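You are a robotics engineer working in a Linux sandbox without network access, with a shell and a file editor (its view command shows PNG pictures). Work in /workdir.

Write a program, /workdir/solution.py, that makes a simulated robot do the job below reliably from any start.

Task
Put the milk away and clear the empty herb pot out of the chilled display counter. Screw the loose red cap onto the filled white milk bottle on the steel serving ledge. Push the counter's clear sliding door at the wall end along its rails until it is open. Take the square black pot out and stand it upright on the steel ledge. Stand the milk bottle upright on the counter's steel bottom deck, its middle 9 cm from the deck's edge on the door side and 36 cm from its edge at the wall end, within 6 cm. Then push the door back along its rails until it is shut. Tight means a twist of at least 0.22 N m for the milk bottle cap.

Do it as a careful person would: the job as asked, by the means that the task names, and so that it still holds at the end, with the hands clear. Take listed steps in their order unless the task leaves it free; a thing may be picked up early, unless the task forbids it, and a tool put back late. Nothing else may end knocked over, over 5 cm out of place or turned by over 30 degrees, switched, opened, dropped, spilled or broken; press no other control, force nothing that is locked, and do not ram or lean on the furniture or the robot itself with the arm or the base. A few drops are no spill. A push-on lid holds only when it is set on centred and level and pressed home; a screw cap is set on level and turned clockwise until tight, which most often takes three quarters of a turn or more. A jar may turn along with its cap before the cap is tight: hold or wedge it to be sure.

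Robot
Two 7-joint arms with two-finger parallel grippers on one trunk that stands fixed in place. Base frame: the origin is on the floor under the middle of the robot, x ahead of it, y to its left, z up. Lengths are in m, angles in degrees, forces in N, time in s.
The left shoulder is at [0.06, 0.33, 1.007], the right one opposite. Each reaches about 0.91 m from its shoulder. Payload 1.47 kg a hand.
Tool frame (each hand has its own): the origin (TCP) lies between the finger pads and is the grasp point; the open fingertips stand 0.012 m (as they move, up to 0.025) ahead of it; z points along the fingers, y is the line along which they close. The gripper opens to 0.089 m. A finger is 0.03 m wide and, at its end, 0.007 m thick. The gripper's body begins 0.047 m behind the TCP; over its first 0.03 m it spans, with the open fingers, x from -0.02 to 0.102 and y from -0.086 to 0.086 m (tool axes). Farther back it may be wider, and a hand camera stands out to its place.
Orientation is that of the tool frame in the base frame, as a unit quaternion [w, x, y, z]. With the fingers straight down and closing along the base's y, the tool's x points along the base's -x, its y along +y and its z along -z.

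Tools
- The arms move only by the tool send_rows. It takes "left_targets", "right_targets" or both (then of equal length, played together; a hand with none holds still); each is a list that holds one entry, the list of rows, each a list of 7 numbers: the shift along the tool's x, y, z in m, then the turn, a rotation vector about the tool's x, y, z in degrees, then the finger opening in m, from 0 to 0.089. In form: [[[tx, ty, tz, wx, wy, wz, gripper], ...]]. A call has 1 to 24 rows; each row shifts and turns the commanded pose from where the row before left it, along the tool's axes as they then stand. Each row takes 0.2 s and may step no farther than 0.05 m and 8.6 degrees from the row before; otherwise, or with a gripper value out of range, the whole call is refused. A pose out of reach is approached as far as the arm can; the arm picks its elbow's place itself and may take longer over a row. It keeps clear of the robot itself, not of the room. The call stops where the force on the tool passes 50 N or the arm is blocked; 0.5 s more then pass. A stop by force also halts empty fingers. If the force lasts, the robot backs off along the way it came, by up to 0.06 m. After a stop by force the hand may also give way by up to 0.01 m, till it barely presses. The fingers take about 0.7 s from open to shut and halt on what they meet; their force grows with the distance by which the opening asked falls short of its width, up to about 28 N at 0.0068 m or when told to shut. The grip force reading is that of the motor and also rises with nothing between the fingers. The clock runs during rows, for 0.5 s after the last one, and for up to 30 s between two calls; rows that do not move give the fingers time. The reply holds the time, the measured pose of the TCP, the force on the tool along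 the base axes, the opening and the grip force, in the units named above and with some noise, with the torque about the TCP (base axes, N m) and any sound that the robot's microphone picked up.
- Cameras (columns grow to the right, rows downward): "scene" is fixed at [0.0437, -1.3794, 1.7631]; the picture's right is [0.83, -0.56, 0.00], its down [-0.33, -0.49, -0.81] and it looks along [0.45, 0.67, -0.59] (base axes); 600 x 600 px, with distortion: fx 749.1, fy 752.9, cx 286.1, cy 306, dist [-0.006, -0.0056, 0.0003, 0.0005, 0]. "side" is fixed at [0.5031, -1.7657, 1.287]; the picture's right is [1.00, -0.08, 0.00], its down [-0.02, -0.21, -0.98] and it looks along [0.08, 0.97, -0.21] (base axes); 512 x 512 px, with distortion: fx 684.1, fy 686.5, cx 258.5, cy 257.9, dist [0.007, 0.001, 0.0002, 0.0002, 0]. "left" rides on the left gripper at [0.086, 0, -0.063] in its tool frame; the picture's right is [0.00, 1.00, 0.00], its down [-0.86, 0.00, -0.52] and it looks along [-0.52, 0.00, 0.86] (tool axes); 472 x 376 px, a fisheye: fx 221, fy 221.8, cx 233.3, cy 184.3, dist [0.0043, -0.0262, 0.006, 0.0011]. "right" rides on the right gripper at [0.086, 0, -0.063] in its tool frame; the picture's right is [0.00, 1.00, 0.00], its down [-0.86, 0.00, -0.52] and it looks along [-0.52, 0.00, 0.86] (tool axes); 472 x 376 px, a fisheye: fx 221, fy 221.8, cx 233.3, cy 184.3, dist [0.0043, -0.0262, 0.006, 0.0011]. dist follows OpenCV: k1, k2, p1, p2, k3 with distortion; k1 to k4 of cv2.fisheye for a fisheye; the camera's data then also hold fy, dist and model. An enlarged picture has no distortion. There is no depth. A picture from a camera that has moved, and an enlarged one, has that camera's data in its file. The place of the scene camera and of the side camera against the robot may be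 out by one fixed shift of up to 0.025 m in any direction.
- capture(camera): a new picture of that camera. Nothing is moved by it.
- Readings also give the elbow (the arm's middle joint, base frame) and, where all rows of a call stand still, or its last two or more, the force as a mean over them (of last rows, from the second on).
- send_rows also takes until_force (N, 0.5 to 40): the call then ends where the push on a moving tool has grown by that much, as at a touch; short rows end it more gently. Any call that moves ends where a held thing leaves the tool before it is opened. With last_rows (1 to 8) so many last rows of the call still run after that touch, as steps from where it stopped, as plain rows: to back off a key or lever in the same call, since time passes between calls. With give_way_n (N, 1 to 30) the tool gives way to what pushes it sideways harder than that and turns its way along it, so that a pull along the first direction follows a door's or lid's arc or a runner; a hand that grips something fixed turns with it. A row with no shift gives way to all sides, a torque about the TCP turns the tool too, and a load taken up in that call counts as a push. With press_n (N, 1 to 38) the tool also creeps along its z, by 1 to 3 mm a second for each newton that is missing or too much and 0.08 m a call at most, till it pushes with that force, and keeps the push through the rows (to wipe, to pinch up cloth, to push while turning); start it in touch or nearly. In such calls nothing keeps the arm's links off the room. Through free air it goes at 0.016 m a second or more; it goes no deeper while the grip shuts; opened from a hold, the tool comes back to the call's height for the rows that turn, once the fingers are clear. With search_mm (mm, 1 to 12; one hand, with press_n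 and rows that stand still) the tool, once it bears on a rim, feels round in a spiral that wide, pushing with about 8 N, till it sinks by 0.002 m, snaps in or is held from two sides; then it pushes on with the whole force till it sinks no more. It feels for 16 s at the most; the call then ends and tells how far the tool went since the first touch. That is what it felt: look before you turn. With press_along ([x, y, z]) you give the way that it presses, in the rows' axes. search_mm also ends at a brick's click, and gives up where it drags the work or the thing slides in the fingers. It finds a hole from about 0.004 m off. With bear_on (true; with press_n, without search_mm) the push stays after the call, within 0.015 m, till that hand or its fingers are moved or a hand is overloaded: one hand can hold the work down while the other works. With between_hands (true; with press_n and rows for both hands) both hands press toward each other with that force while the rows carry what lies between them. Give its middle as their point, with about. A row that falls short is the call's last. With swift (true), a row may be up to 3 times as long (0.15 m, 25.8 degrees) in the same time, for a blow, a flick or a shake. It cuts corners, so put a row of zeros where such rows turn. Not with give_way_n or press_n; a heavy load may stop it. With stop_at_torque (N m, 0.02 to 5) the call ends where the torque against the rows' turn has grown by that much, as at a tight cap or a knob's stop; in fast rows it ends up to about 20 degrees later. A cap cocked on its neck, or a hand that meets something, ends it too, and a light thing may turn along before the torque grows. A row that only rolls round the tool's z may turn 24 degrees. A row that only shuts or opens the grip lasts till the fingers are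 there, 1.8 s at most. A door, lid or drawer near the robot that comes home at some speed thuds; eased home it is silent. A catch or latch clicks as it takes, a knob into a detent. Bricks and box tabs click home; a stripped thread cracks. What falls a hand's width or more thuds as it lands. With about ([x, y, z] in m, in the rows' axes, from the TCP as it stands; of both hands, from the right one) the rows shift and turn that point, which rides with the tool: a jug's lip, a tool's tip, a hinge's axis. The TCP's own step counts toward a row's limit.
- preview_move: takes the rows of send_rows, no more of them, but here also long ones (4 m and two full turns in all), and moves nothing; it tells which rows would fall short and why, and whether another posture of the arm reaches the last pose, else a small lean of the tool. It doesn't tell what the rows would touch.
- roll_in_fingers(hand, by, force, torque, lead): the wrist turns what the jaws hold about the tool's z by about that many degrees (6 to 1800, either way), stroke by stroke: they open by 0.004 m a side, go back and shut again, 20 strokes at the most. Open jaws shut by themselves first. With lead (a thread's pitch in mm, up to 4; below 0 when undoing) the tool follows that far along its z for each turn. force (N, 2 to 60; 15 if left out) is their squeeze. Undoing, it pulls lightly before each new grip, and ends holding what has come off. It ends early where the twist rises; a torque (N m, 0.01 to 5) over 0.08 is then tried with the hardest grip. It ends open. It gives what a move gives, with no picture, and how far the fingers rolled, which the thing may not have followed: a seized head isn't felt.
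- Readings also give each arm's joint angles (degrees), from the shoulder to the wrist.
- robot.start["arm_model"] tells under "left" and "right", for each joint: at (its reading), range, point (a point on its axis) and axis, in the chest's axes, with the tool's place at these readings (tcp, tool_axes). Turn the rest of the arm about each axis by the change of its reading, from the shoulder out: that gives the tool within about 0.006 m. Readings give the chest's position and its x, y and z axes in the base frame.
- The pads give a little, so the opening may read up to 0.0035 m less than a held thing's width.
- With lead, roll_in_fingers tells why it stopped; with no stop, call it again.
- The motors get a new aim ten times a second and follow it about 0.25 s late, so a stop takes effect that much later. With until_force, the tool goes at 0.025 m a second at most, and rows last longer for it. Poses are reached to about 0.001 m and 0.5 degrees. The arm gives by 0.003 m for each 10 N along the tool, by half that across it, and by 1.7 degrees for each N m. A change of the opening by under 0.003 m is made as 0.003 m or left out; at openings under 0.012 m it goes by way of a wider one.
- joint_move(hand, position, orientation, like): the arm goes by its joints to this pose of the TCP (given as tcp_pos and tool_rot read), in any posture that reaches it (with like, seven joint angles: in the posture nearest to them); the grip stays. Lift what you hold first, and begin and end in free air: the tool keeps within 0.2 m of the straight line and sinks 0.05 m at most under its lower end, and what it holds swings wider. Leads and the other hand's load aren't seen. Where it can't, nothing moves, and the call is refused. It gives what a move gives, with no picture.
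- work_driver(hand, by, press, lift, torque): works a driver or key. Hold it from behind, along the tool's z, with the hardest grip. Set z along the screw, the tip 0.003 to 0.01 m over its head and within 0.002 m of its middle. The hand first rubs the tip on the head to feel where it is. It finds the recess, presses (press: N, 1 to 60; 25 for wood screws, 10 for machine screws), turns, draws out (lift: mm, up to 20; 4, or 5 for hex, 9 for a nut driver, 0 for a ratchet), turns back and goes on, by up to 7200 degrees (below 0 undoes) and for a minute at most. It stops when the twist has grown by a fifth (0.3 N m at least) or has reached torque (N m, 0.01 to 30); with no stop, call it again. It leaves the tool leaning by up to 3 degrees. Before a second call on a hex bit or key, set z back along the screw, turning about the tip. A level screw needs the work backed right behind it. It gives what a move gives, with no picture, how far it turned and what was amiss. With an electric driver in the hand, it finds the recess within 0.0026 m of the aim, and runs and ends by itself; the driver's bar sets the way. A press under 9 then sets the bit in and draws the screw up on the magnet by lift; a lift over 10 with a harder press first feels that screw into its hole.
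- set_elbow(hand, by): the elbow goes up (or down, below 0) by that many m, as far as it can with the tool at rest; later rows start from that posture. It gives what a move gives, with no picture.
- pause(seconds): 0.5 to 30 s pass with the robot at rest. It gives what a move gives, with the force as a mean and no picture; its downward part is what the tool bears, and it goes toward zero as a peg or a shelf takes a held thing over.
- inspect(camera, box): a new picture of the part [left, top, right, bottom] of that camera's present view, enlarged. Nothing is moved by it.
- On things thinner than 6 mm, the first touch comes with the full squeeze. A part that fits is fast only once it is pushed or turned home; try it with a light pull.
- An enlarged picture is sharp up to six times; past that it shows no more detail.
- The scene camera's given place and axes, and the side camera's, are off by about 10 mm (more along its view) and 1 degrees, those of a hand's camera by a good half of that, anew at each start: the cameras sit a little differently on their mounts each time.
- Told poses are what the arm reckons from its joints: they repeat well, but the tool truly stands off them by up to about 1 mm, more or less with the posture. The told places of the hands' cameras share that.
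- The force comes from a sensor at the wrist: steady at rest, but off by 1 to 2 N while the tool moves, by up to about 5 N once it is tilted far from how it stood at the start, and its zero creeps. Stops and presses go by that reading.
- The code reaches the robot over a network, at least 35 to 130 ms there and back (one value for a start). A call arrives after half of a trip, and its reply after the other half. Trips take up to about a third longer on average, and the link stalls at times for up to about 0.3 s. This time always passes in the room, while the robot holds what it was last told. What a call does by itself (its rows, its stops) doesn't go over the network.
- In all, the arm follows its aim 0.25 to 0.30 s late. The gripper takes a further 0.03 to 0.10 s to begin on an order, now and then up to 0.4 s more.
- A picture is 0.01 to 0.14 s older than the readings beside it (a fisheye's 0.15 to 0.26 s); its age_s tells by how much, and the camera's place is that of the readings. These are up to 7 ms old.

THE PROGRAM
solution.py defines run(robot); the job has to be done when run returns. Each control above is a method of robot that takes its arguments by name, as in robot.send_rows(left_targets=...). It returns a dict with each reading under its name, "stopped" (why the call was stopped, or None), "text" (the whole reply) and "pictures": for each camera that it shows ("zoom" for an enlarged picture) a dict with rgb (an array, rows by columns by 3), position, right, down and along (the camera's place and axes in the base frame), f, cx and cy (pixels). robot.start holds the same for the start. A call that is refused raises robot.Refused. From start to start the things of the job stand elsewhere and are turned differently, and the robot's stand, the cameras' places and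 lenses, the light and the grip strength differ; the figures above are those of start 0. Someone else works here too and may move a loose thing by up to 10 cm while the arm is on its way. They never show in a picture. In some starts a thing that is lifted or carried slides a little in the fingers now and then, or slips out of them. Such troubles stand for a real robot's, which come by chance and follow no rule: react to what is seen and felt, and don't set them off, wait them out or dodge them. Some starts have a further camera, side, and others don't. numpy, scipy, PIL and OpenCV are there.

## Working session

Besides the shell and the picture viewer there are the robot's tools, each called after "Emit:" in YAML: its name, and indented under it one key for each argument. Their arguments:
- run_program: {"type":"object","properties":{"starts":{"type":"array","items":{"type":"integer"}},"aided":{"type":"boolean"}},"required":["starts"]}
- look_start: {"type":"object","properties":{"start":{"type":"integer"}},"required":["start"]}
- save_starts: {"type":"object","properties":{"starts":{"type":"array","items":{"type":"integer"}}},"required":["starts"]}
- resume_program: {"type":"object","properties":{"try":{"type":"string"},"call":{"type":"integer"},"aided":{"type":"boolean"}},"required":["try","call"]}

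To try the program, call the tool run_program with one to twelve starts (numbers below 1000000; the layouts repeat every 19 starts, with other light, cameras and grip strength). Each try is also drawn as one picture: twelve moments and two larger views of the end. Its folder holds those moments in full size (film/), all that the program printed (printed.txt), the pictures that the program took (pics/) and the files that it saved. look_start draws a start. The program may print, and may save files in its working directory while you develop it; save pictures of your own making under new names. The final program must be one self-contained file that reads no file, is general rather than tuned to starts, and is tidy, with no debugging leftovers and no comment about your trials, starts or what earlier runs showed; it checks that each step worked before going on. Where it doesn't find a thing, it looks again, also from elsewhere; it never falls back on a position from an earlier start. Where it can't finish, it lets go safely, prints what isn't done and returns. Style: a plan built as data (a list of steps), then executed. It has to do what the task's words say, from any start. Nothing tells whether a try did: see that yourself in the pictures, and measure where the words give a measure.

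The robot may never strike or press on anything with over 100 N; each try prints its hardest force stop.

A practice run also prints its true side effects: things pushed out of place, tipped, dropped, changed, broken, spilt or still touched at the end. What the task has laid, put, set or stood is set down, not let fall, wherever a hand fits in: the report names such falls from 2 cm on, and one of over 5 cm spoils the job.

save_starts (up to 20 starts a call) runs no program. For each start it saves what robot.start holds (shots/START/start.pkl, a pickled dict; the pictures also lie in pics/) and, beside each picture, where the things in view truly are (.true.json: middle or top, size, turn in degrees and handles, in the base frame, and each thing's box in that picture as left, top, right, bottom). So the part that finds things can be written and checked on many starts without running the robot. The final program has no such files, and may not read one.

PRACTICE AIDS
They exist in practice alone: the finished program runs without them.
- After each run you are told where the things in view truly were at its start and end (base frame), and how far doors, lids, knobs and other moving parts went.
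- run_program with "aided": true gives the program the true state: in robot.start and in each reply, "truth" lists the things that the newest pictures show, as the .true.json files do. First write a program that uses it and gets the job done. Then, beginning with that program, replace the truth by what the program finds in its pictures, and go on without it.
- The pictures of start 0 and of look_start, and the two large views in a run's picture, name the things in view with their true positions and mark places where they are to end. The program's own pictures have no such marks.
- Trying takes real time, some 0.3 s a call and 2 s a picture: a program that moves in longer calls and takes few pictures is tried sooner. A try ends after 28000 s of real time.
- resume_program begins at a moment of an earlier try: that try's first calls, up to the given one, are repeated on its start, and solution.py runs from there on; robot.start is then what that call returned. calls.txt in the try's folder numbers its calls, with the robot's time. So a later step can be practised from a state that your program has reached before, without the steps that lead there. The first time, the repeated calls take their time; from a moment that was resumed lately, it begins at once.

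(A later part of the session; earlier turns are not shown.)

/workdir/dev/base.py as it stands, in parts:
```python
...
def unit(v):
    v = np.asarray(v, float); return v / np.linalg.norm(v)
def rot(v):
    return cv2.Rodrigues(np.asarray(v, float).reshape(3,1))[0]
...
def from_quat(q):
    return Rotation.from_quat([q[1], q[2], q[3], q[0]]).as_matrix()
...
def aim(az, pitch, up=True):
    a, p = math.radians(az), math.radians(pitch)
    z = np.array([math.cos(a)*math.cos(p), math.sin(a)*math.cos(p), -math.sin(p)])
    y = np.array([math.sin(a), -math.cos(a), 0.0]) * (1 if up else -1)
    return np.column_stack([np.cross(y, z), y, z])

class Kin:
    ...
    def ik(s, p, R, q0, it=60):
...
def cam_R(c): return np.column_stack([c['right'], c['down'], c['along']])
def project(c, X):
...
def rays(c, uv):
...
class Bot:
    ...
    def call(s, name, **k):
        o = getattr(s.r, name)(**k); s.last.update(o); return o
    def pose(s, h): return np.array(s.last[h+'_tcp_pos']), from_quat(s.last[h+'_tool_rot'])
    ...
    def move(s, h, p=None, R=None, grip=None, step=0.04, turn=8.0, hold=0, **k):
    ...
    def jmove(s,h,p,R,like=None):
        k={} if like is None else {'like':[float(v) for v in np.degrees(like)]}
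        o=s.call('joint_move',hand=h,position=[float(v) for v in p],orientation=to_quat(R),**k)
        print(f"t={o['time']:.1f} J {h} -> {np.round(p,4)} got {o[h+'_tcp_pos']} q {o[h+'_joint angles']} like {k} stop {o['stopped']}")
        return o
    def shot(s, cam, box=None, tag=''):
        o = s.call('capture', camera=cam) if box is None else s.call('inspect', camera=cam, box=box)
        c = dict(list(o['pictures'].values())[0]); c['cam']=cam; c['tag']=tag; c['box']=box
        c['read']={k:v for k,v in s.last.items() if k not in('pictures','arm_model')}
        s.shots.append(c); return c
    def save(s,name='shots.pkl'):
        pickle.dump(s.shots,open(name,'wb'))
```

View /workdir/runs/002_start0/film.png

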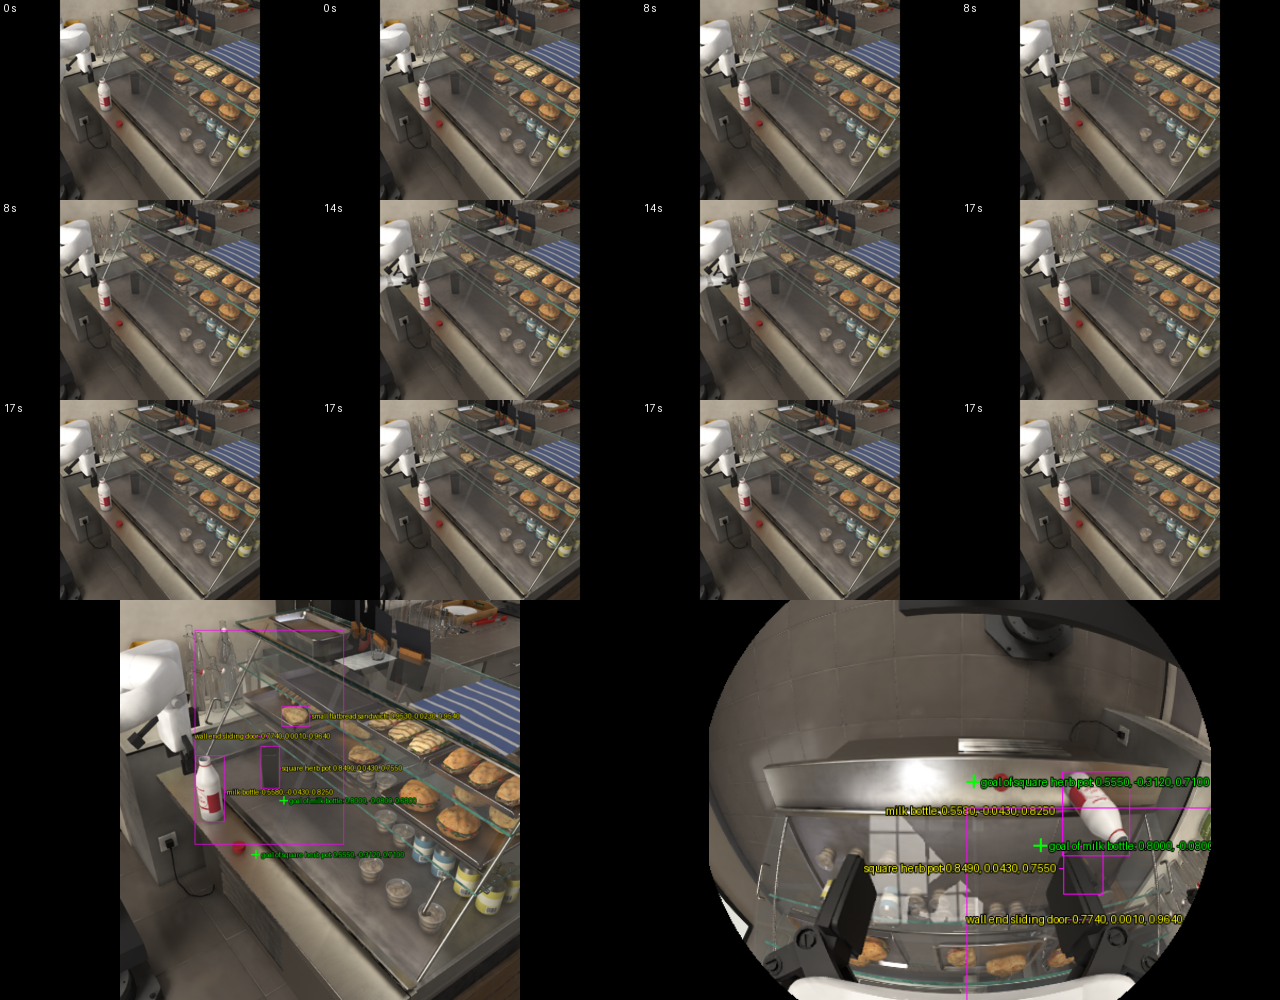

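```bash
cd /workdir; cat > dev/mont.py <<'E'
import sys, pickle, numpy as np, cv2
def montage(ims, cols, path, cell=None):
    h=max(i.shape[0] for i in ims); w=max(i.shape[1] for i in ims)
    rows=(len(ims)+cols-1)//cols
    out=np.zeros((rows*h,cols*w,3),np.uint8)
    for k,i in enumerate(ims):
        if i.ndim==2: i=np.dstack([i]*3)
        out[(k//cols)*h:(k//cols)*h+i.shape[0],(k%cols)*w:(k%cols)*w+i.shape[1]]=i
    if cell: out=cv2.resize(out,None,fx=cell,fy=cell,interpolation=cv2.INTER_AREA if cell<1 else cv2.INTER_CUBIC)
    cv2.imwrite(path,out[...,::-1])
if __name__=='__main__':
    S=pickle.load(open(sys.argv[1],'rb')); cols=int(sys.argv[2])
    idx=eval(sys.argv[3]) if len(sys.argv)>3 else range(len(S))
    ims=[]
    for i in idx:
        im=np.ascontiguousarray(S[i]['rgb']).copy(); cv2.putText(im,f"{i} {S[i].get('tag','')}",(4,16),0,0.55,(255,255,0),1); ims.append(im)
    montage(ims,cols,'/workdir/pics/v.png',float(sys.argv[4]) if len(sys.argv)>4 else None)
E
python3 dev/mont.py runs/002_start0/shots.pkl 4 "[1,2,3,4,5,6,7,8,9,10,11,12]"
```

```text
(no output)
```

View /workdir/pics/v.png

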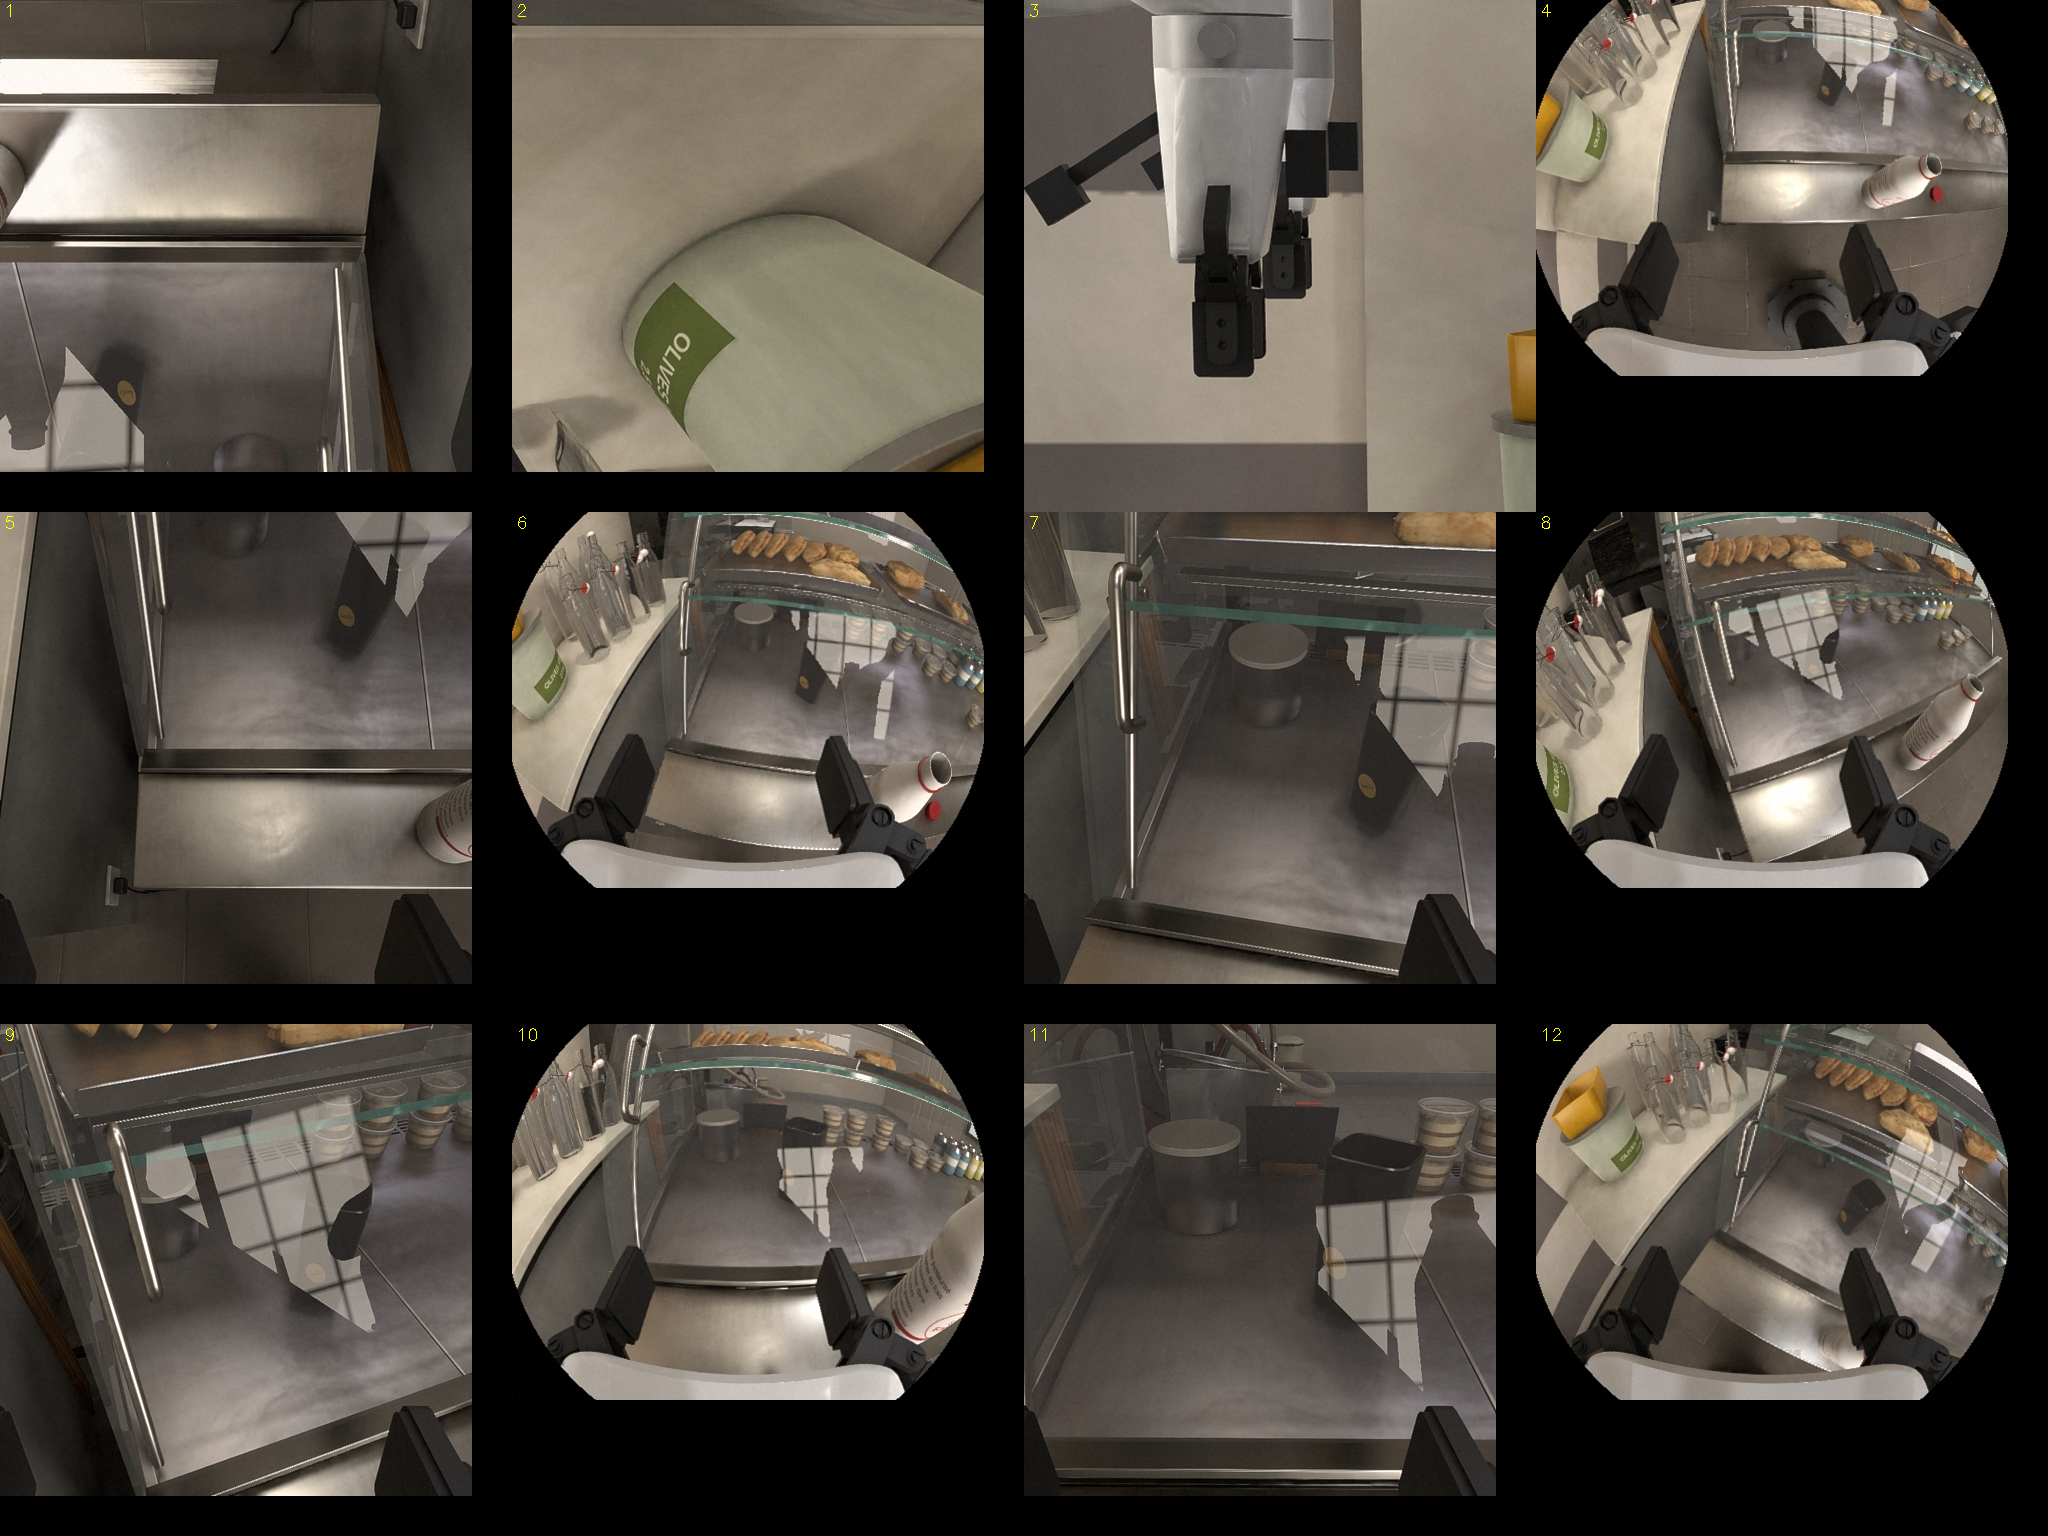

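```bash
cd /workdir; cat > dev/cal.py <<'E'
from base import *
import itertools
def corrected(c, x):
    """camera c with mount correction x (shift in camera axes, turn about camera axes)"""
    R = cam_R(c); R2 = R @ rot(x[3:])
    d = dict(c); d['position'] = np.asarray(c['position']) + R @ x[:3]
    d['right'], d['down'], d['along'] = R2.T
    return d
def features(c):
    g = cv2.cvtColor(c['rgb'], cv2.COLOR_RGB2GRAY)
    g = cv2.createCLAHE(2.0,(4,4)).apply(g)
    h,w=g.shape; v,u=np.mgrid[:h,:w]
    m = (np.hypot(u-c['cx'],v-c['cy'])<222)&(v<305)&~((v>205)&(np.abs(np.abs(u-c['cx'])-125)<62))
    kp, des = cv2.SIFT_create(1500, contrastThreshold=0.02, enable_precise_upscale=True).detectAndCompute(g, m.astype(np.uint8)*255)
    return np.array([k.pt for k in kp]), des
def epi(a, b, ra, rb):
    t = unit(b['position'] - a['position'])
    na, nb = np.cross(t, ra), np.cross(t, rb)
    return np.sum(na*rb,-1)/np.sqrt(np.sum(na**2,-1)+np.sum(nb**2,-1))
def calibrate(cams, verbose=True):
    F = [features(c) for c in cams]; pairs=[]
    for i,j in itertools.combinations(range(len(cams)),2):
        m = [a for a,b in cv2.BFMatcher().knnMatch(F[i][1],F[j][1],k=2) if a.distance<0.8*b.distance]
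        if len(m)<5: continue
        ua, ub = F[i][0][[a.queryIdx for a in m]], F[j][0][[a.trainIdx for a in m]]
        ra, rb = rays(cams[i],ua), rays(cams[j],ub)
        ok = np.abs(epi(cams[i],cams[j],ra,rb))<0.06
        pairs.append((i,j,ra[ok]@cam_R(cams[i]),rb[ok]@cam_R(cams[j])))
    def res(x):
        C=[corrected(c,x) for c in cams]
        return np.concatenate([221*epi(C[i],C[j],a@cam_R(C[i]).T,b@cam_R(C[j]).T) for i,j,a,b in pairs]+[0.3*x/np.r_[[.006]*3,[.012]*3]])
    x=np.zeros(6)
    for s in (3,1,0.4):
        r=least_squares(res,x,loss='cauchy',f_scale=s,x_scale=0.01); x=r.x
    e=res(x)[:-6]; cov=np.linalg.inv(r.jac.T@r.jac)*0.3**2
    if verbose: print('n',len(e),'inl',(abs(e)<1).sum(),'med',np.median(abs(e)).round(3),'mm',(x[:3]*1000).round(1),'deg',np.degrees(x[3:]).round(2),'sd',(np.sqrt(np.diag(cov))*np.r_[[1000]*3,[57.3]*3]).round(2),[len(p[2]) for p in pairs])
    return x
def tri(obs):
    A=np.zeros((3,3));b=np.zeros(3)
    for c,uv in obs:
        d=rays(c,uv)[0];M=np.eye(3)-np.outer(d,d);A+=M;b+=M@c['position']
    X=np.linalg.solve(A,b); return X,[np.round(project(c,X)[0]-uv,1) for c,uv in obs]
def onz(c,uv,z):
    d=rays(c,uv); return c['position']+d*((z-c['position'][2])/d[:,2])[:,None]
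E
cd dev; python3 - <<'E'
from cal import *
S=pickle.load(open('../runs/002_start0/shots.pkl','rb'))
cams=[s for s in S if s['cam']=='left' and s['box'] is None]
t=time.time(); x=calibrate(cams); print(time.time()-t)
calibrate(cams[1:]); calibrate(cams[:3]); calibrate(cams[::2])
np.save('x0left.npy',x)
for c in cams:
    r=c['rgb'].astype(int); m=((r[...,0]>1.9*r[...,1])&(r[...,0]>70)).astype(np.uint8)
    n,l,st,ce=cv2.connectedComponentsWithStats(m)
    p=project(corrected(c,x),[0.55,-0.25,0.72])[0]; k=np.argmin(np.linalg.norm(ce-p,axis=1))
    print(p.round(1),ce[k].round(1),project(c,[0.55,-0.25,0.72])[0].round(1))
E
```

```text
n 364 inl 197 med 0.78 mm [4.1 4.4 1.6] deg [-0.74 -0.02  0.2 ] sd [0.19 0.17 0.8  0.04 0.03 0.06] [13, 10, 10, 9, 7, 42, 33, 15, 20, 48, 35, 41, 37, 27, 17]
1.1041245460510254
n 315 inl 181 med 0.685 mm [7.6 8.5 1. ] deg [-0.68 -0.2   0.09] sd [0.87 1.86 0.89 0.1  0.07 0.07] [42, 33, 15, 20, 48, 35, 41, 37, 27, 17]
n 65 inl 33 med 0.882 mm [-2.9  3.   4. ] deg [-0.97  0.61  0.56] sd [0.24 0.16 1.21 0.08 0.03 0.13] [13, 10, 42]
n 54 inl 34 med 0.495 mm [5.1 5.1 6.3] deg [-0.28  0.19  0.39] sd [0.23 0.32 4.6  0.06 0.05 0.23] [10, 9, 35]
[ 81.9 169.2] [ 81.1 168.2] [ 83.1 172.5]
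[400.1 192.3] [400.6 194. ] [400.6 196.7]
[421.5 295.6] [421.6 298.7] [421.6 299.3]
[421.3 208.2] [431.1 183.5] [421.6 212.5]
[464.6 267.6] [394.4 307.8] [464.4 271.7]
[369.  344.9] [235.5 187.5] [369.3 348.2]
```

```bash
cd /workdir; cat >> dev/base.py <<'E'
def truth(o):
    return {t['name']:t for t in o.get('truth',[])}
def best_ik(b,h,p,R,n=25,j7=None):
    k=b.kin[h]; rng=np.random.default_rng(0); best=None
    for i in range(n):
        q0=b.q(h) if i==0 else np.radians([rng.uniform(-60,90),rng.uniform(-80,10),rng.uniform(-80,80),rng.uniform(40,150),rng.uniform(-90,90),rng.uniform(-30,100),rng.uniform(-170,170)])
        q=k.ik(np.array(p,float),R,q0)
        if q is None: continue
        c=np.sum((q-b.q(h))**2*np.array([1,1,1,1,1,1,.1]))+2*np.sum(np.maximum(0,0.4-np.minimum(q-k.lo,k.hi-q)))
        if best is None or c<best[0]: best=(c,q)
    return None if best is None else best[1]
def zoom_at(b,cam,X,half,tag=''):
    h=cam; p,R=b.pose(h)
    c0=b.r.start['pictures'][h]; p0=np.array(b.r.start[h+'_tcp_pos']);R0=from_quat(b.r.start[h+'_tool_rot'])
    M=R@R0.T; c=dict(c0); c['position']=p+M@(c0['position']-p0)
    for k in('right','down','along'): c[k]=M@c0[k]
    u,v=project(c,X)[0]
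    box=[int(max(0,u-half)),int(max(0,v-half)),int(min(472,u+half)),int(min(376,v+half))]
    return b.shot(cam,box,tag)
E
cat > dev/e2.py <<'E'
def run(robot):
    b=Bot(robot)
    try:
        T=truth(robot.start); B=np.array(T['milk bottle']['centre']); C=np.array(T['milk bottle cap']['centre'])
        M=np.array([B[0],B[1],0.94])
        for h,o in (('left','right'),('right','left')):
            b.move(o,[0.30,-0.40 if o=='right' else 0.3,1.15],aim(0,90,False))
            s=1 if h=='right' else -1
            for az,d,z in ((0,0.02,1.05),(-90*s,0.0,1.08),(-180*s,0.0,1.02)):
                R=aim(az,90,False); p=(M+C)/2-0.0*R[:,0]; p[2]=z; p[1]=M[1]-0.06; p[0]-=0.03
                b.move(h,p,R)
                b.shot(h,tag='cal'); zoom_at(b,h,C,35,'cap'); zoom_at(b,h,M,50,'mouth')
            b.move(h,R=aim(-90*s,90,False))
        # holder
        R=aim(-50,5); G=np.array([B[0],B[1],0.79]); P=G-0.12*R[:,2]
        q=best_ik(b,'left',P+[0,0,0.15],R); b.jmove('left',P+[0,0,0.15],R,q)
        b.move('right',[0.45,-0.33,1.05],aim(0,90,False))
        b.move('left',P,R); b.shot('left',tag='prehold')
        b.move('left',G,R,step=0.015); b.move('left',grip=0.0,hold=3)
        b.shot('left',tag='hold'); b.shot('side',[130,150,330,390]); 
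        R=aim(0,90,False)
        b.move('right',C+[0,0,0.08],R,grip=0.07); b.shot('right',tag='precap')
        b.move('right',[C[0],C[1],0.733],R,step=0.015)
        o=b.move('right',grip=0.0,hold=3); print(o['text'])
        b.move('right',[C[0],C[1],0.98],R); b.shot('right',[156,120,316,280],'held')
        b.move('right',[B[0],B[1],0.975],R); b.shot('right',[156,120,316,280],'over'); b.shot('side',[180,190,280,290])
        o=b.move('right',[B[0],B[1],0.935],R,step=0.004,until_force=3); print(o['text'])
        b.shot('side',[180,190,280,290])
        for i in range(8):
            o=b.call('send_rows',right_targets=[[[0,0,0,0,0,6,0.0]]*6],press_n=6,stop_at_torque=0.3)
            print(o['time'],o['stopped'],o['right_tcp_pos'],o['right_ft_force'],o['right_ft_torque'],o['left_ft_torque'],o['right_width'],o['right_joint angles'][6], [l for l in o['text'].split('\n') if not l.startswith(('left','right','chest','time'))])
            if o['stopped']: break
        b.shot('side',[180,190,280,290]); b.shot('right',[156,120,316,280],'done')
    finally:
        b.save()
E
cat dev/base.py dev/e2.py > solution.py
```

```text
(no output)
```

Emit:
run_program:
  starts: [0]
  aided: true

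```text
start 0: the program ran to its end; ended at 75 s after 57 calls; force stops 0; side effects: milk is still touched; milk/cap is still touched; picture: runs/003_start0/film.png
truly, at the start (base frame, m): milk bottle middle [0.558, -0.043, 0.825], turned -79.0 degrees; wall end sliding door middle [0.774, 0.001, 0.964], slid to 0.0 (shut 0.0, open 0.54); square herb pot middle [0.849, 0.043, 0.755], turned -123.0 degrees; steel serving ledge top [0.555, -0.312, 0.71], turned 0.0 degrees; display counter deck top [0.93, -0.312, 0.68], turned 0.0 degrees; milk bottle cap middle [0.55, -0.25, 0.718], turned 0.0 degrees
truly, at the end (base frame, m): milk bottle middle [0.558, -0.043, 0.825], turned -79.0 degrees; wall end sliding door middle [0.774, 0.001, 0.964], slid to 0.0 (shut 0.0, open 0.54); square herb pot middle [0.849, 0.043, 0.755], turned -123.0 degrees; steel serving ledge top [0.555, -0.312, 0.71], turned 0.0 degrees; display counter deck top [0.93, -0.312, 0.68], turned 0.0 degrees; milk bottle cap middle [0.558, -0.043, 0.936], turned 72.0 degrees; small flatbread sandwich middle [0.953, 0.023, 0.954]
truly, parts that move: wall end sliding door slides from 0 (shut) to 540 (open) mm: 0 at the start, 0 to 0 on the way, 0 at the end; aisle end sliding door slides from 0 (shut) to 540 (open) mm: 0 at the start, 0 to 0 on the way, 0 at the end
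 -> [ 0.55 -0.25  0.98] err [-0.4  0.  -0.9] 0.3deg F [0.1, 0.4, 0.0] T [-0.06, 0.02, 0.0] w 0.041 q [115.6, -41.1, -86.5, 106.6, -41.6, 79.8, -140.5] stop None pics []
t=57.2 right -> [ 0.558 -0.043  0.975] err [ 0.7 -0.7 -1.1] 0.4deg F [0.7, 0.0, 0.1] T [-0.01, 0.09, -0.01] w 0.041 q [158.0, -44.3, -103.7, 86.8, -43.5, 83.1, -123.8] stop None pics []
t=59.0 right -> [ 0.558 -0.043  0.935] err [ 0.1  0.5 29.2] 0.4deg F [0.3, -0.3, 0.9] T [0.01, 0.03, -0.01] w 0.041 q [158.2, -44.2, -104.8, 88.0, -43.3, 81.4, -123.8] stop stopped in row 5 (right hand): the force on the tool changed by as much as was asked; the commanded pose now lies on the row's line, as far along as the tool got pics []
time: 59.0
left_tcp_pos: [0.558, -0.043, 0.7902]
left_tool_rot: [0.287, 0.667, -0.313, 0.612]
left_ft_force: [0.1, 0.0, 0.2]
left_ft_torque: [0.04, -0.02, -0.01]
left_width: 0.0767
left_finger_force: 27.6
left_joint angles: [52.5, 42.6, -21.3, 126.2, 165.1, 75.9, -162.9]
left_elbow: [0.2181, 0.1561, 1.1899]
right_tcp_pos: [0.5581, -0.0425, 0.9642]
right_tool_rot: [0.001, 0.001, 1.0, -0.003]
right_ft_force: [0.3, -0.3, 0.9]
right_ft_torque: [0.01, 0.03, -0.01]
right_width: 0.041
right_finger_force: 28.0
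right_joint angles: [158.2, -44.2, -104.8, 88.0, -43.3, 81.4, -123.8]
right_elbow: [0.2771, -0.362, 1.208]
right joints allow a turn about the tool's z of: [310.0, -60.0]
chest position: [0.0001, 0.0, 1.0072]
chest axes: [[1.0, 0.0, 0.0], [0.0, 1.0, 0.0], [0.0, 0.0, 1.0]]
stopped in row 5 (right hand): the force on the tool changed by as much as was asked; the commanded pose now lies on the row's line, as far along as the tool got
61.2 None [0.5582, -0.043, 0.9547] [1.2, -0.9, 1.3] [0.0, -0.02, 0.01] [0.0, -0.07, 0.04] 0.041 -90.1 []
63.1 None [0.5581, -0.0427, 0.9543] [0.1, -2.1, 5.2] [-0.11, 0.04, 0.02] [-0.06, 0.02, 0.05] 0.041 -56.3 []
65.0 None [0.5577, -0.043, 0.9539] [-0.2, -2.7, 5.5] [0.0, 0.09, 0.04] [-0.05, 0.06, 0.02] 0.041 -22.7 []
66.8 None [0.5575, -0.0429, 0.9534] [-1.1, -2.5, 7.3] [-0.17, 0.24, 0.04] [0.05, 0.04, -0.05] 0.041 11.3 []
68.7 None [0.557, -0.0427, 0.9527] [-0.6, -2.2, 5.3] [-0.12, 0.12, 0.03] [0.02, 0.06, -0.08] 0.041 45.7 []
70.6 None [0.5575, -0.0419, 0.9524] [-1.3, -1.2, 5.5] [-0.06, 0.06, 0.04] [0.0, 0.1, -0.05] 0.041 80.0 []
72.5 None [0.5576, -0.0422, 0.9519] [-0.4, -0.3, 5.3] [-0.14, -0.05, 0.04] [0.04, 0.13, -0.12] 0.041 114.5 []
74.3 None [0.5581, -0.0423, 0.9518] [0.2, -2.0, 6.1] [-0.21, -0.02, 0.24] [0.08, 0.07, -0.22] 0.041 149.5 []
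```

```bash
cd /workdir; grep -E "^t=" runs/003_start0/printed.txt | cut -c1-230 | sed -n 11,22p; python3 dev/mont.py runs/003_start0/shots.pkl 5 "[0,1,2,4,5,7,8,15,16,17,18,20,21,22,23,24,25,26,27]" 0.75
```

```text
t=37.0 J left -> [0.4812 0.0486 0.9505] got [0.4811, 0.0484, 0.9503] q [50.8, -3.5, -27.2, 152.8, 148.5, 57.5, -166.2] like {'like': [59.3353731100931, -3.7803067089314104, -35.79997211134158, 152.82434421349714, 148.5713002497917
t=40.5 right -> [ 0.45 -0.33  1.05] err [-0.5  0.4 -1.7] 0.2deg F [-0.3, -0.4, 0.5] T [0.05, -0.03, 0.0] w 0.0889 q [83.3, -47.7, -57.7, 118.4, -38.6, 91.4, -144.8] stop None pics []
t=42.0 left -> [0.4812 0.0486 0.8005] err [-0.4 -0.2  0. ] 0.5deg F [-0.3, -0.2, -0.1] T [0.02, -0.01, 0.0] w 0.0889 q [52.2, 33.1, -26.6, 149.1, 159.1, 89.4, -166.3] stop None pics []
t=44.6 left -> [ 0.558 -0.043  0.79 ] err [-0.1 -0.4  0. ] 0.4deg F [-0.6, 0.5, -0.1] T [0.01, -0.03, -0.01] w 0.0889 q [52.6, 42.7, -21.3, 126.2, 165.1, 75.9, -163.0] stop None pics []
t=46.3 left -> [ 0.5579 -0.0434  0.79  ] err [0.2 0.3 0.3] 0.2deg F [-0.1, 0.4, 0.1] T [-0.08, -0.12, -0.07] w 0.0767 q [52.5, 42.6, -21.3, 126.2, 165.1, 75.8, -162.8] stop None pics []
t=48.9 right -> [ 0.55  -0.25   0.798] err [-0.3  0.7  0.2] 0.3deg F [0.7, 0.3, -0.1] T [-0.05, 0.1, 0.0] w 0.0698 q [125.0, -50.5, -107.4, 117.6, -58.1, 60.2, -132.4] stop None pics []
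t=50.8 right -> [ 0.55  -0.25   0.733] err [0.6 0.4 0.1] 0.6deg F [0.2, -0.1, 0.1] T [0.01, 0.03, -0.01] w 0.0698 q [129.4, -56.4, -115.7, 117.1, -66.1, 54.6, -129.4] stop None pics []
t=52.7 right -> [ 0.5506 -0.2496  0.7331] err [ 0.4 -0.4  1. ] 0.3deg F [0.5, -1.0, 2.3] T [-0.03, 0.01, 0.01] w 0.041 q [129.6, -56.2, -115.6, 117.0, -66.1, 54.8, -129.2] stop None pics []
t=55.1 right -> [ 0.55 -0.25  0.98] err [-0.4  0.  -0.9] 0.3deg F [0.1, 0.4, 0.0] T [-0.06, 0.02, 0.0] w 0.041 q [115.6, -41.1, -86.5, 106.6, -41.6, 79.8, -140.5] stop None pics []
t=57.2 right -> [ 0.558 -0.043  0.975] err [ 0.7 -0.7 -1.1] 0.4deg F [0.7, 0.0, 0.1] T [-0.01, 0.09, -0.01] w 0.041 q [158.0, -44.3, -103.7, 86.8, -43.5, 83.1, -123.8] stop None pics []
t=59.0 right -> [ 0.558 -0.043  0.935] err [ 0.1  0.5 29.2] 0.4deg F [0.3, -0.3, 0.9] T [0.01, 0.03, -0.01] w 0.041 q [158.2, -44.2, -104.8, 88.0, -43.3, 81.4, -123.8] stop stopped in row 5 (right hand): the force on the tool chan
```

View /workdir/pics/v.png

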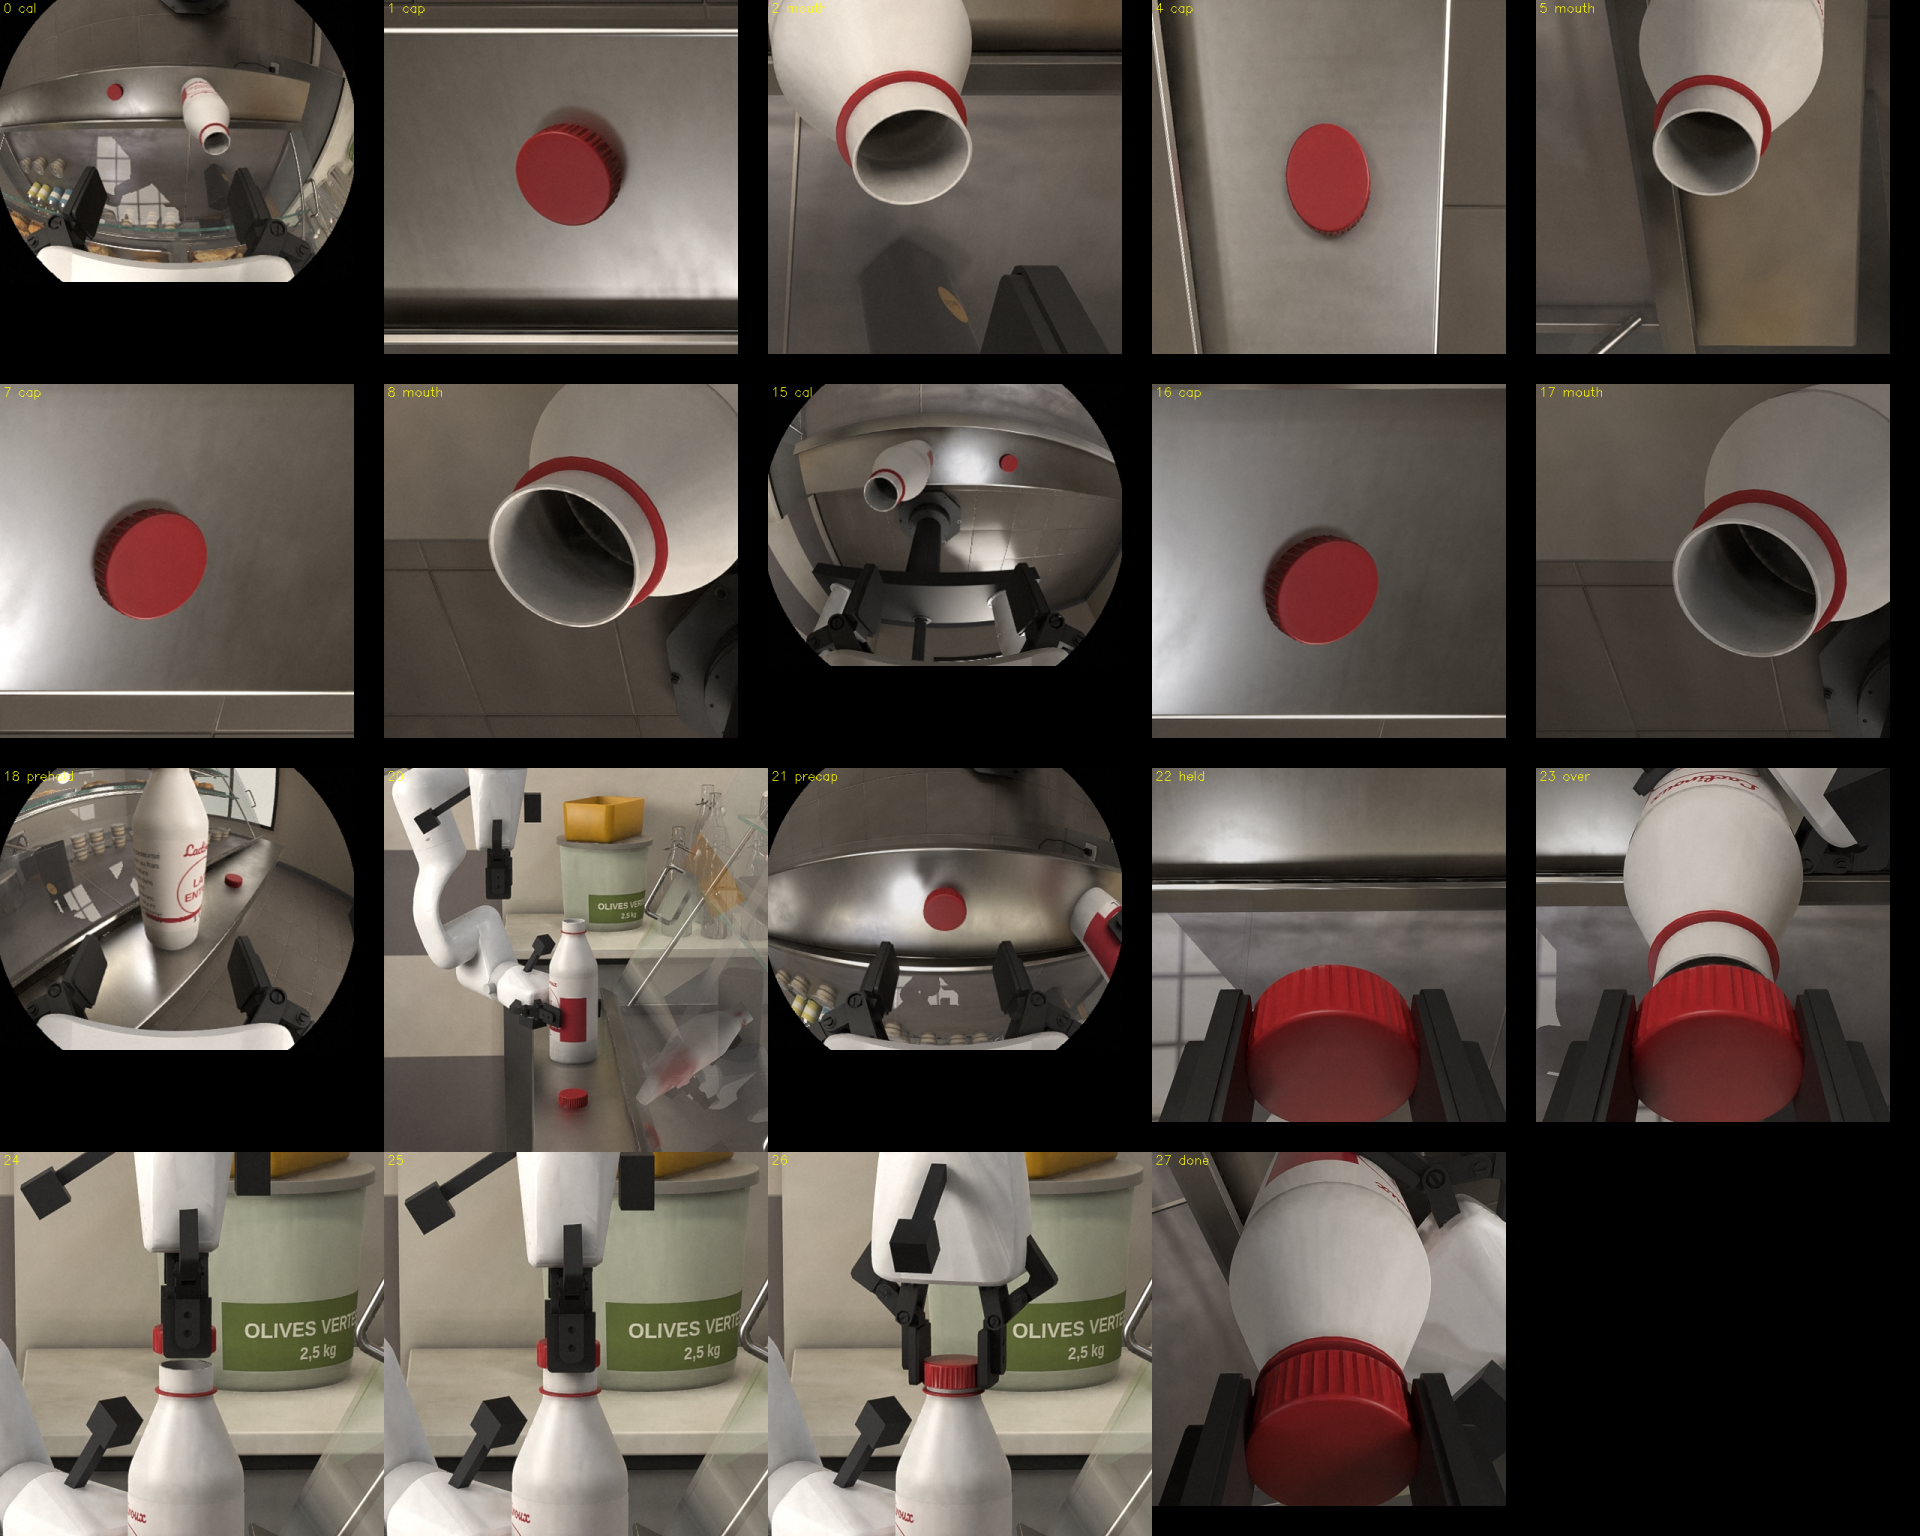

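```bash
cd /workdir; cat > dev/e3.py <<'E'
def extra(o): return [l for l in o['text'].split('\n') if not l.startswith(('left','right','chest','time'))]
def run(robot):
    b=Bot(robot); b.grip={'left':0.0,'right':0.0}
    try:
        b.kin={h:Kin(m,np.array([0,0,1.0072])) for h,m in robot.start['arm_model'].items()}
    except Exception as e: print('kin',e)
    try:
        for i in range(4):
            o=b.call('send_rows',right_targets=[[[0,0,0,0,0,2,0.0]]*3])
            print(o['time'],o['stopped'],o['right_ft_force'],o['right_ft_torque'],o['left_ft_torque'],o['right_joint angles'][6], extra(o))
            if o['right_ft_torque'][2]>0.7: break
        b.move('right',grip=0.07,hold=3); p,R=b.pose('right'); b.move('right',p+[0,0,0.12])
        b.move('left',grip=0.089,hold=3); p,R=b.pose('left'); b.move('left',p-0.12*R[:,2]); b.move('left',p-0.12*R[:,2]+[0,0.05,0.2])
        p=np.array([0.5,-0.4,1.1]);R=aim(20,35); b.move('right',[0.45,-0.35,1.1]); b.jmove('right',p,R,best_ik(b,'right',p,R))
        H=np.array([0.726,0.268,0.941]); n=np.array([-0.866,0,0.5]); u=np.array([0.5,0,0.866])
        R=aim(-10,30); G=H+0.015*u+0.008*n; P=G-0.10*R[:,2]
        k=b.kin['left']; q=k.ik(P,R,np.radians([0,-10,0,100,0,0,0])); b.jmove('left',P,R,q)
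        b.shot('left',tag='prehandle'); b.shot('left',[150,60,330,240])
        b.move('left',G,grip=0.05,step=0.02,until_force=8); b.shot('left',tag='at handle'); b.shot('side',[230,150,350,270])
        o=b.move('left',grip=0.0,hold=2)
        b.shot('left',[150,120,330,300])
        for i,(dy,az) in enumerate(((0.03,-10),(0.1,-15),(0.2,-25),(0.27,-30))):
            o=b.move('left',G-[0,dy,0],aim(az,30),step=0.02); print(extra(o))
        b.move('left',grip=0.05,hold=2); p,R=b.pose('left'); b.move('left',p-0.08*R[:,2]); b.move('left',[0.55,0.25,1.05],aim(-10,30),grip=0.089)
        G=G-[0,0.27,0]; R=aim(25,30)
        b.move('right',G-0.08*R[:,2]+[0,0,0.02],R,grip=0.05); b.move('right',G,step=0.02,until_force=8); b.move('right',grip=0.0,hold=2)
        o=b.move('right',G-[0,0.24,0],aim(10,30),step=0.02); print(extra(o))
        o=b.move('right',G-[0,0.29,0],step=0.005,until_force=12); print(extra(o))
        b.shot('right',tag='open')
        b.move('right',grip=0.05,hold=2); p,R=b.pose('right'); b.move('right',p-0.08*R[:,2]); b.move('right',[0.55,-0.3,1.05],aim(30,25),grip=0.089)
        b.shot('right'); b.shot('right',[136,30,336,230])
        for p,az,pitch in [([0.55,0.2,1.15],0,5),([0.55,0.1,1.03],15,25),([0.6,0.2,0.86],-5,0),([0.6,0.12,0.86],30,0),([0.45,0.25,1.0],60,5),([0.4,0.3,1.2],80,30),([0.6,0.15,1.03],-50,15)]:
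            o=b.move('left',p,aim(az,pitch))
            b.shot('left'); b.shot('left',[106,10,366,270])
    finally:
        b.save()
E
cat dev/base.py dev/e3.py > solution.py
```

```text
(no output)
```

Emit:
resume_program:
  try: "003_start0"
  call: 57
  aided: true

```text
start 0: the program ran to its end; ended at 158 s after 58 calls; force stops 0; side effects: none; picture: runs/004_start0/film.png
truly, at the start (base frame, m): milk bottle middle [0.558, -0.043, 0.825], turned -79.0 degrees; wall end sliding door middle [0.774, 0.001, 0.964], slid to 0.0 (shut 0.0, open 0.54); square herb pot middle [0.849, 0.043, 0.755], turned -123.0 degrees; steel serving ledge top [0.555, -0.312, 0.71], turned 0.0 degrees; display counter deck top [0.93, -0.312, 0.68], turned 0.0 degrees; milk bottle cap middle [0.55, -0.25, 0.718], turned 0.0 degrees
truly, at the end (base frame, m): milk bottle middle [0.558, -0.043, 0.825], turned -79.0 degrees; wall end sliding door middle [0.774, -0.538, 0.964], slid to 0.5395 (shut 0.0, open 0.54); square herb pot middle [0.849, 0.043, 0.755], turned -123.0 degrees; steel serving ledge top [0.555, -0.312, 0.71], turned 0.0 degrees; display counter deck top [0.93, -0.312, 0.68], turned 0.0 degrees; milk bottle cap middle [0.558, -0.043, 0.935], turned 57.0 degrees; small flatbread sandwich middle [0.953, 0.023, 0.954]; aisle end sliding door middle [0.76, -0.626, 0.971], slid to 0.0 (shut 0.0, open 0.54); steel sandwich tray middle [1.025, 0.122, 0.947], turned 3.0 degrees
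truly, parts that move: wall end sliding door slides from 0 (shut) to 540 (open) mm: 0 at the start, 0 to 539.5 on the way, 539.5 at the end; aisle end sliding door slides from 0 (shut) to 540 (open) mm: 0 at the start, 0 to 0 on the way, 0 at the end; swing stopper turns from 0 (shut) to 125 (open) degrees: 116.4 at the start, 116.4 to 116.4 on the way, 116.4 at the end; swing stopper turns from 0 (shut) to 125 (open) degrees: 115.4 at the start, 115.4 to 115.4 on the way, 115.4 at the end; swing stopper turns from 0 (shut) to 125 (open) degrees: 120.4 at the start, 120.4 to 120.4 on the way, 120.4 at the end; swing stopper turns from 0 (shut) to 125 (open) degrees: 116.4 at the start, 116.4 to 116.4 on the way, 116.4 at the end
2.0 right -> [ 0.7266 -0.242   0.958 ] err [0.2 6.  0.2] 0.8deg F [-2.0, 2.5, -4.9] T [0.62, 0.59, -0.26] w 0.0122 q [72.6, 48.9, -73.9, 111.1, 126.0, 30.8, -89.2] stop None pics []
[]
t=135.1 right -> [ 0.7266 -0.292   0.958 ] err [ 0.1 18.9  0.3] 1.9deg F [-1.0, 1.5, 0.5] T [0.65, 0.28, -0.35] w 0.0115 q [69.4, 48.1, -75.4, 113.2, 127.4, 36.7, -92.1] stop stopped in row 12 (right hand): the force on the tool changed by as much as was asked; the commanded pose now lies on the row's line, as far along as the tool got pics []
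["stopped in row 12 (right hand): the force on the tool changed by as much as was asked; the commanded pose now lies on the row's line, as far along as the tool got"]
t=136.9 right -> [ 0.7267 -0.2731  0.9583] err [ 0.   0.  -0.1] 1.4deg F [0.7, 0.1, 0.3] T [-0.02, 0.09, -0.01] w 0.05 q [69.6, 48.6, -75.6, 113.2, 127.5, 36.6, -93.0] stop None pics []
t=138.0 right -> [ 0.6587 -0.2872  0.9979] err [ 0.3 -0.2  0. ] 0.2deg F [0.7, -0.1, 0.5] T [0.01, 0.11, 0.02] w 0.05 q [87.2, 37.5, -90.1, 126.4, 121.5, 33.7, -96.3] stop None pics []
t=139.5 right -> [ 0.55 -0.3   1.05] err [-0.2 -0.7 -0.4] 0.3deg F [0.3, 0.3, -0.1] T [-0.01, 0.02, -0.02] w 0.0889 q [112.8, 39.6, -129.0, 145.7, 106.4, 61.3, -105.3] stop None pics []
t=141.3 left -> [0.55 0.2  1.15] err [-0.4  0.5  0.2] 0.1deg F [-0.2, 0.2, 0.5] T [0.01, 0.02, -0.05] w 0.0889 q [7.7, -11.4, 25.2, 148.1, 44.6, -48.5, -24.3] stop None pics []
t=143.0 left -> [0.55 0.1  1.03] err [ 0.5  0.4 -0.9] 0.0deg F [-0.7, 0.1, -0.4] T [0.01, -0.14, -0.05] w 0.0889 q [19.5, 21.9, 37.5, 115.0, 86.8, -67.8, -53.2] stop None pics []
t=145.4 left -> [0.6  0.2  0.86] err [-0.7  0.   0.8] 0.2deg F [-0.2, 0.0, 0.4] T [0.0, 0.03, -0.01] w 0.0889 q [23.5, 54.7, -3.6, 131.3, 16.5, -94.7, 4.3] stop None pics []
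t=147.3 left -> [0.6  0.12 0.86] err [ 0.5  0.8 -0.1] 0.2deg F [0.2, -0.2, 0.2] T [-0.03, -0.01, 0.01] w 0.0889 q [47.0, 66.7, -0.8, 90.5, 77.9, -84.4, -22.1] stop None pics []
t=149.8 left -> [0.45 0.25 1.  ] err [-0.2 -0.6 -0.6] 0.2deg F [-0.3, -0.3, -0.1] T [-0.01, -0.03, -0.01] w 0.0889 q [58.1, 34.1, -12.3, 118.9, 111.4, -87.8, -28.3] stop None pics []
t=152.2 left -> [0.4 0.3 1.2] err [-0.2  0.   0.7] 0.1deg F [-0.7, -0.1, -0.1] T [0.0, -0.07, -0.08] w 0.0889 q [87.6, 21.7, -68.8, 87.2, 141.0, -94.7, -81.3] stop None pics []
t=157.3 left -> [0.6  0.15 1.03] err [0.4 0.6 0. ] 0.4deg F [-0.2, 0.0, -0.2] T [-0.01, -0.04, 0.0] w 0.0889 q [105.8, -61.8, -82.2, 140.5, 19.6, -14.3, -81.1] stop None pics []
```

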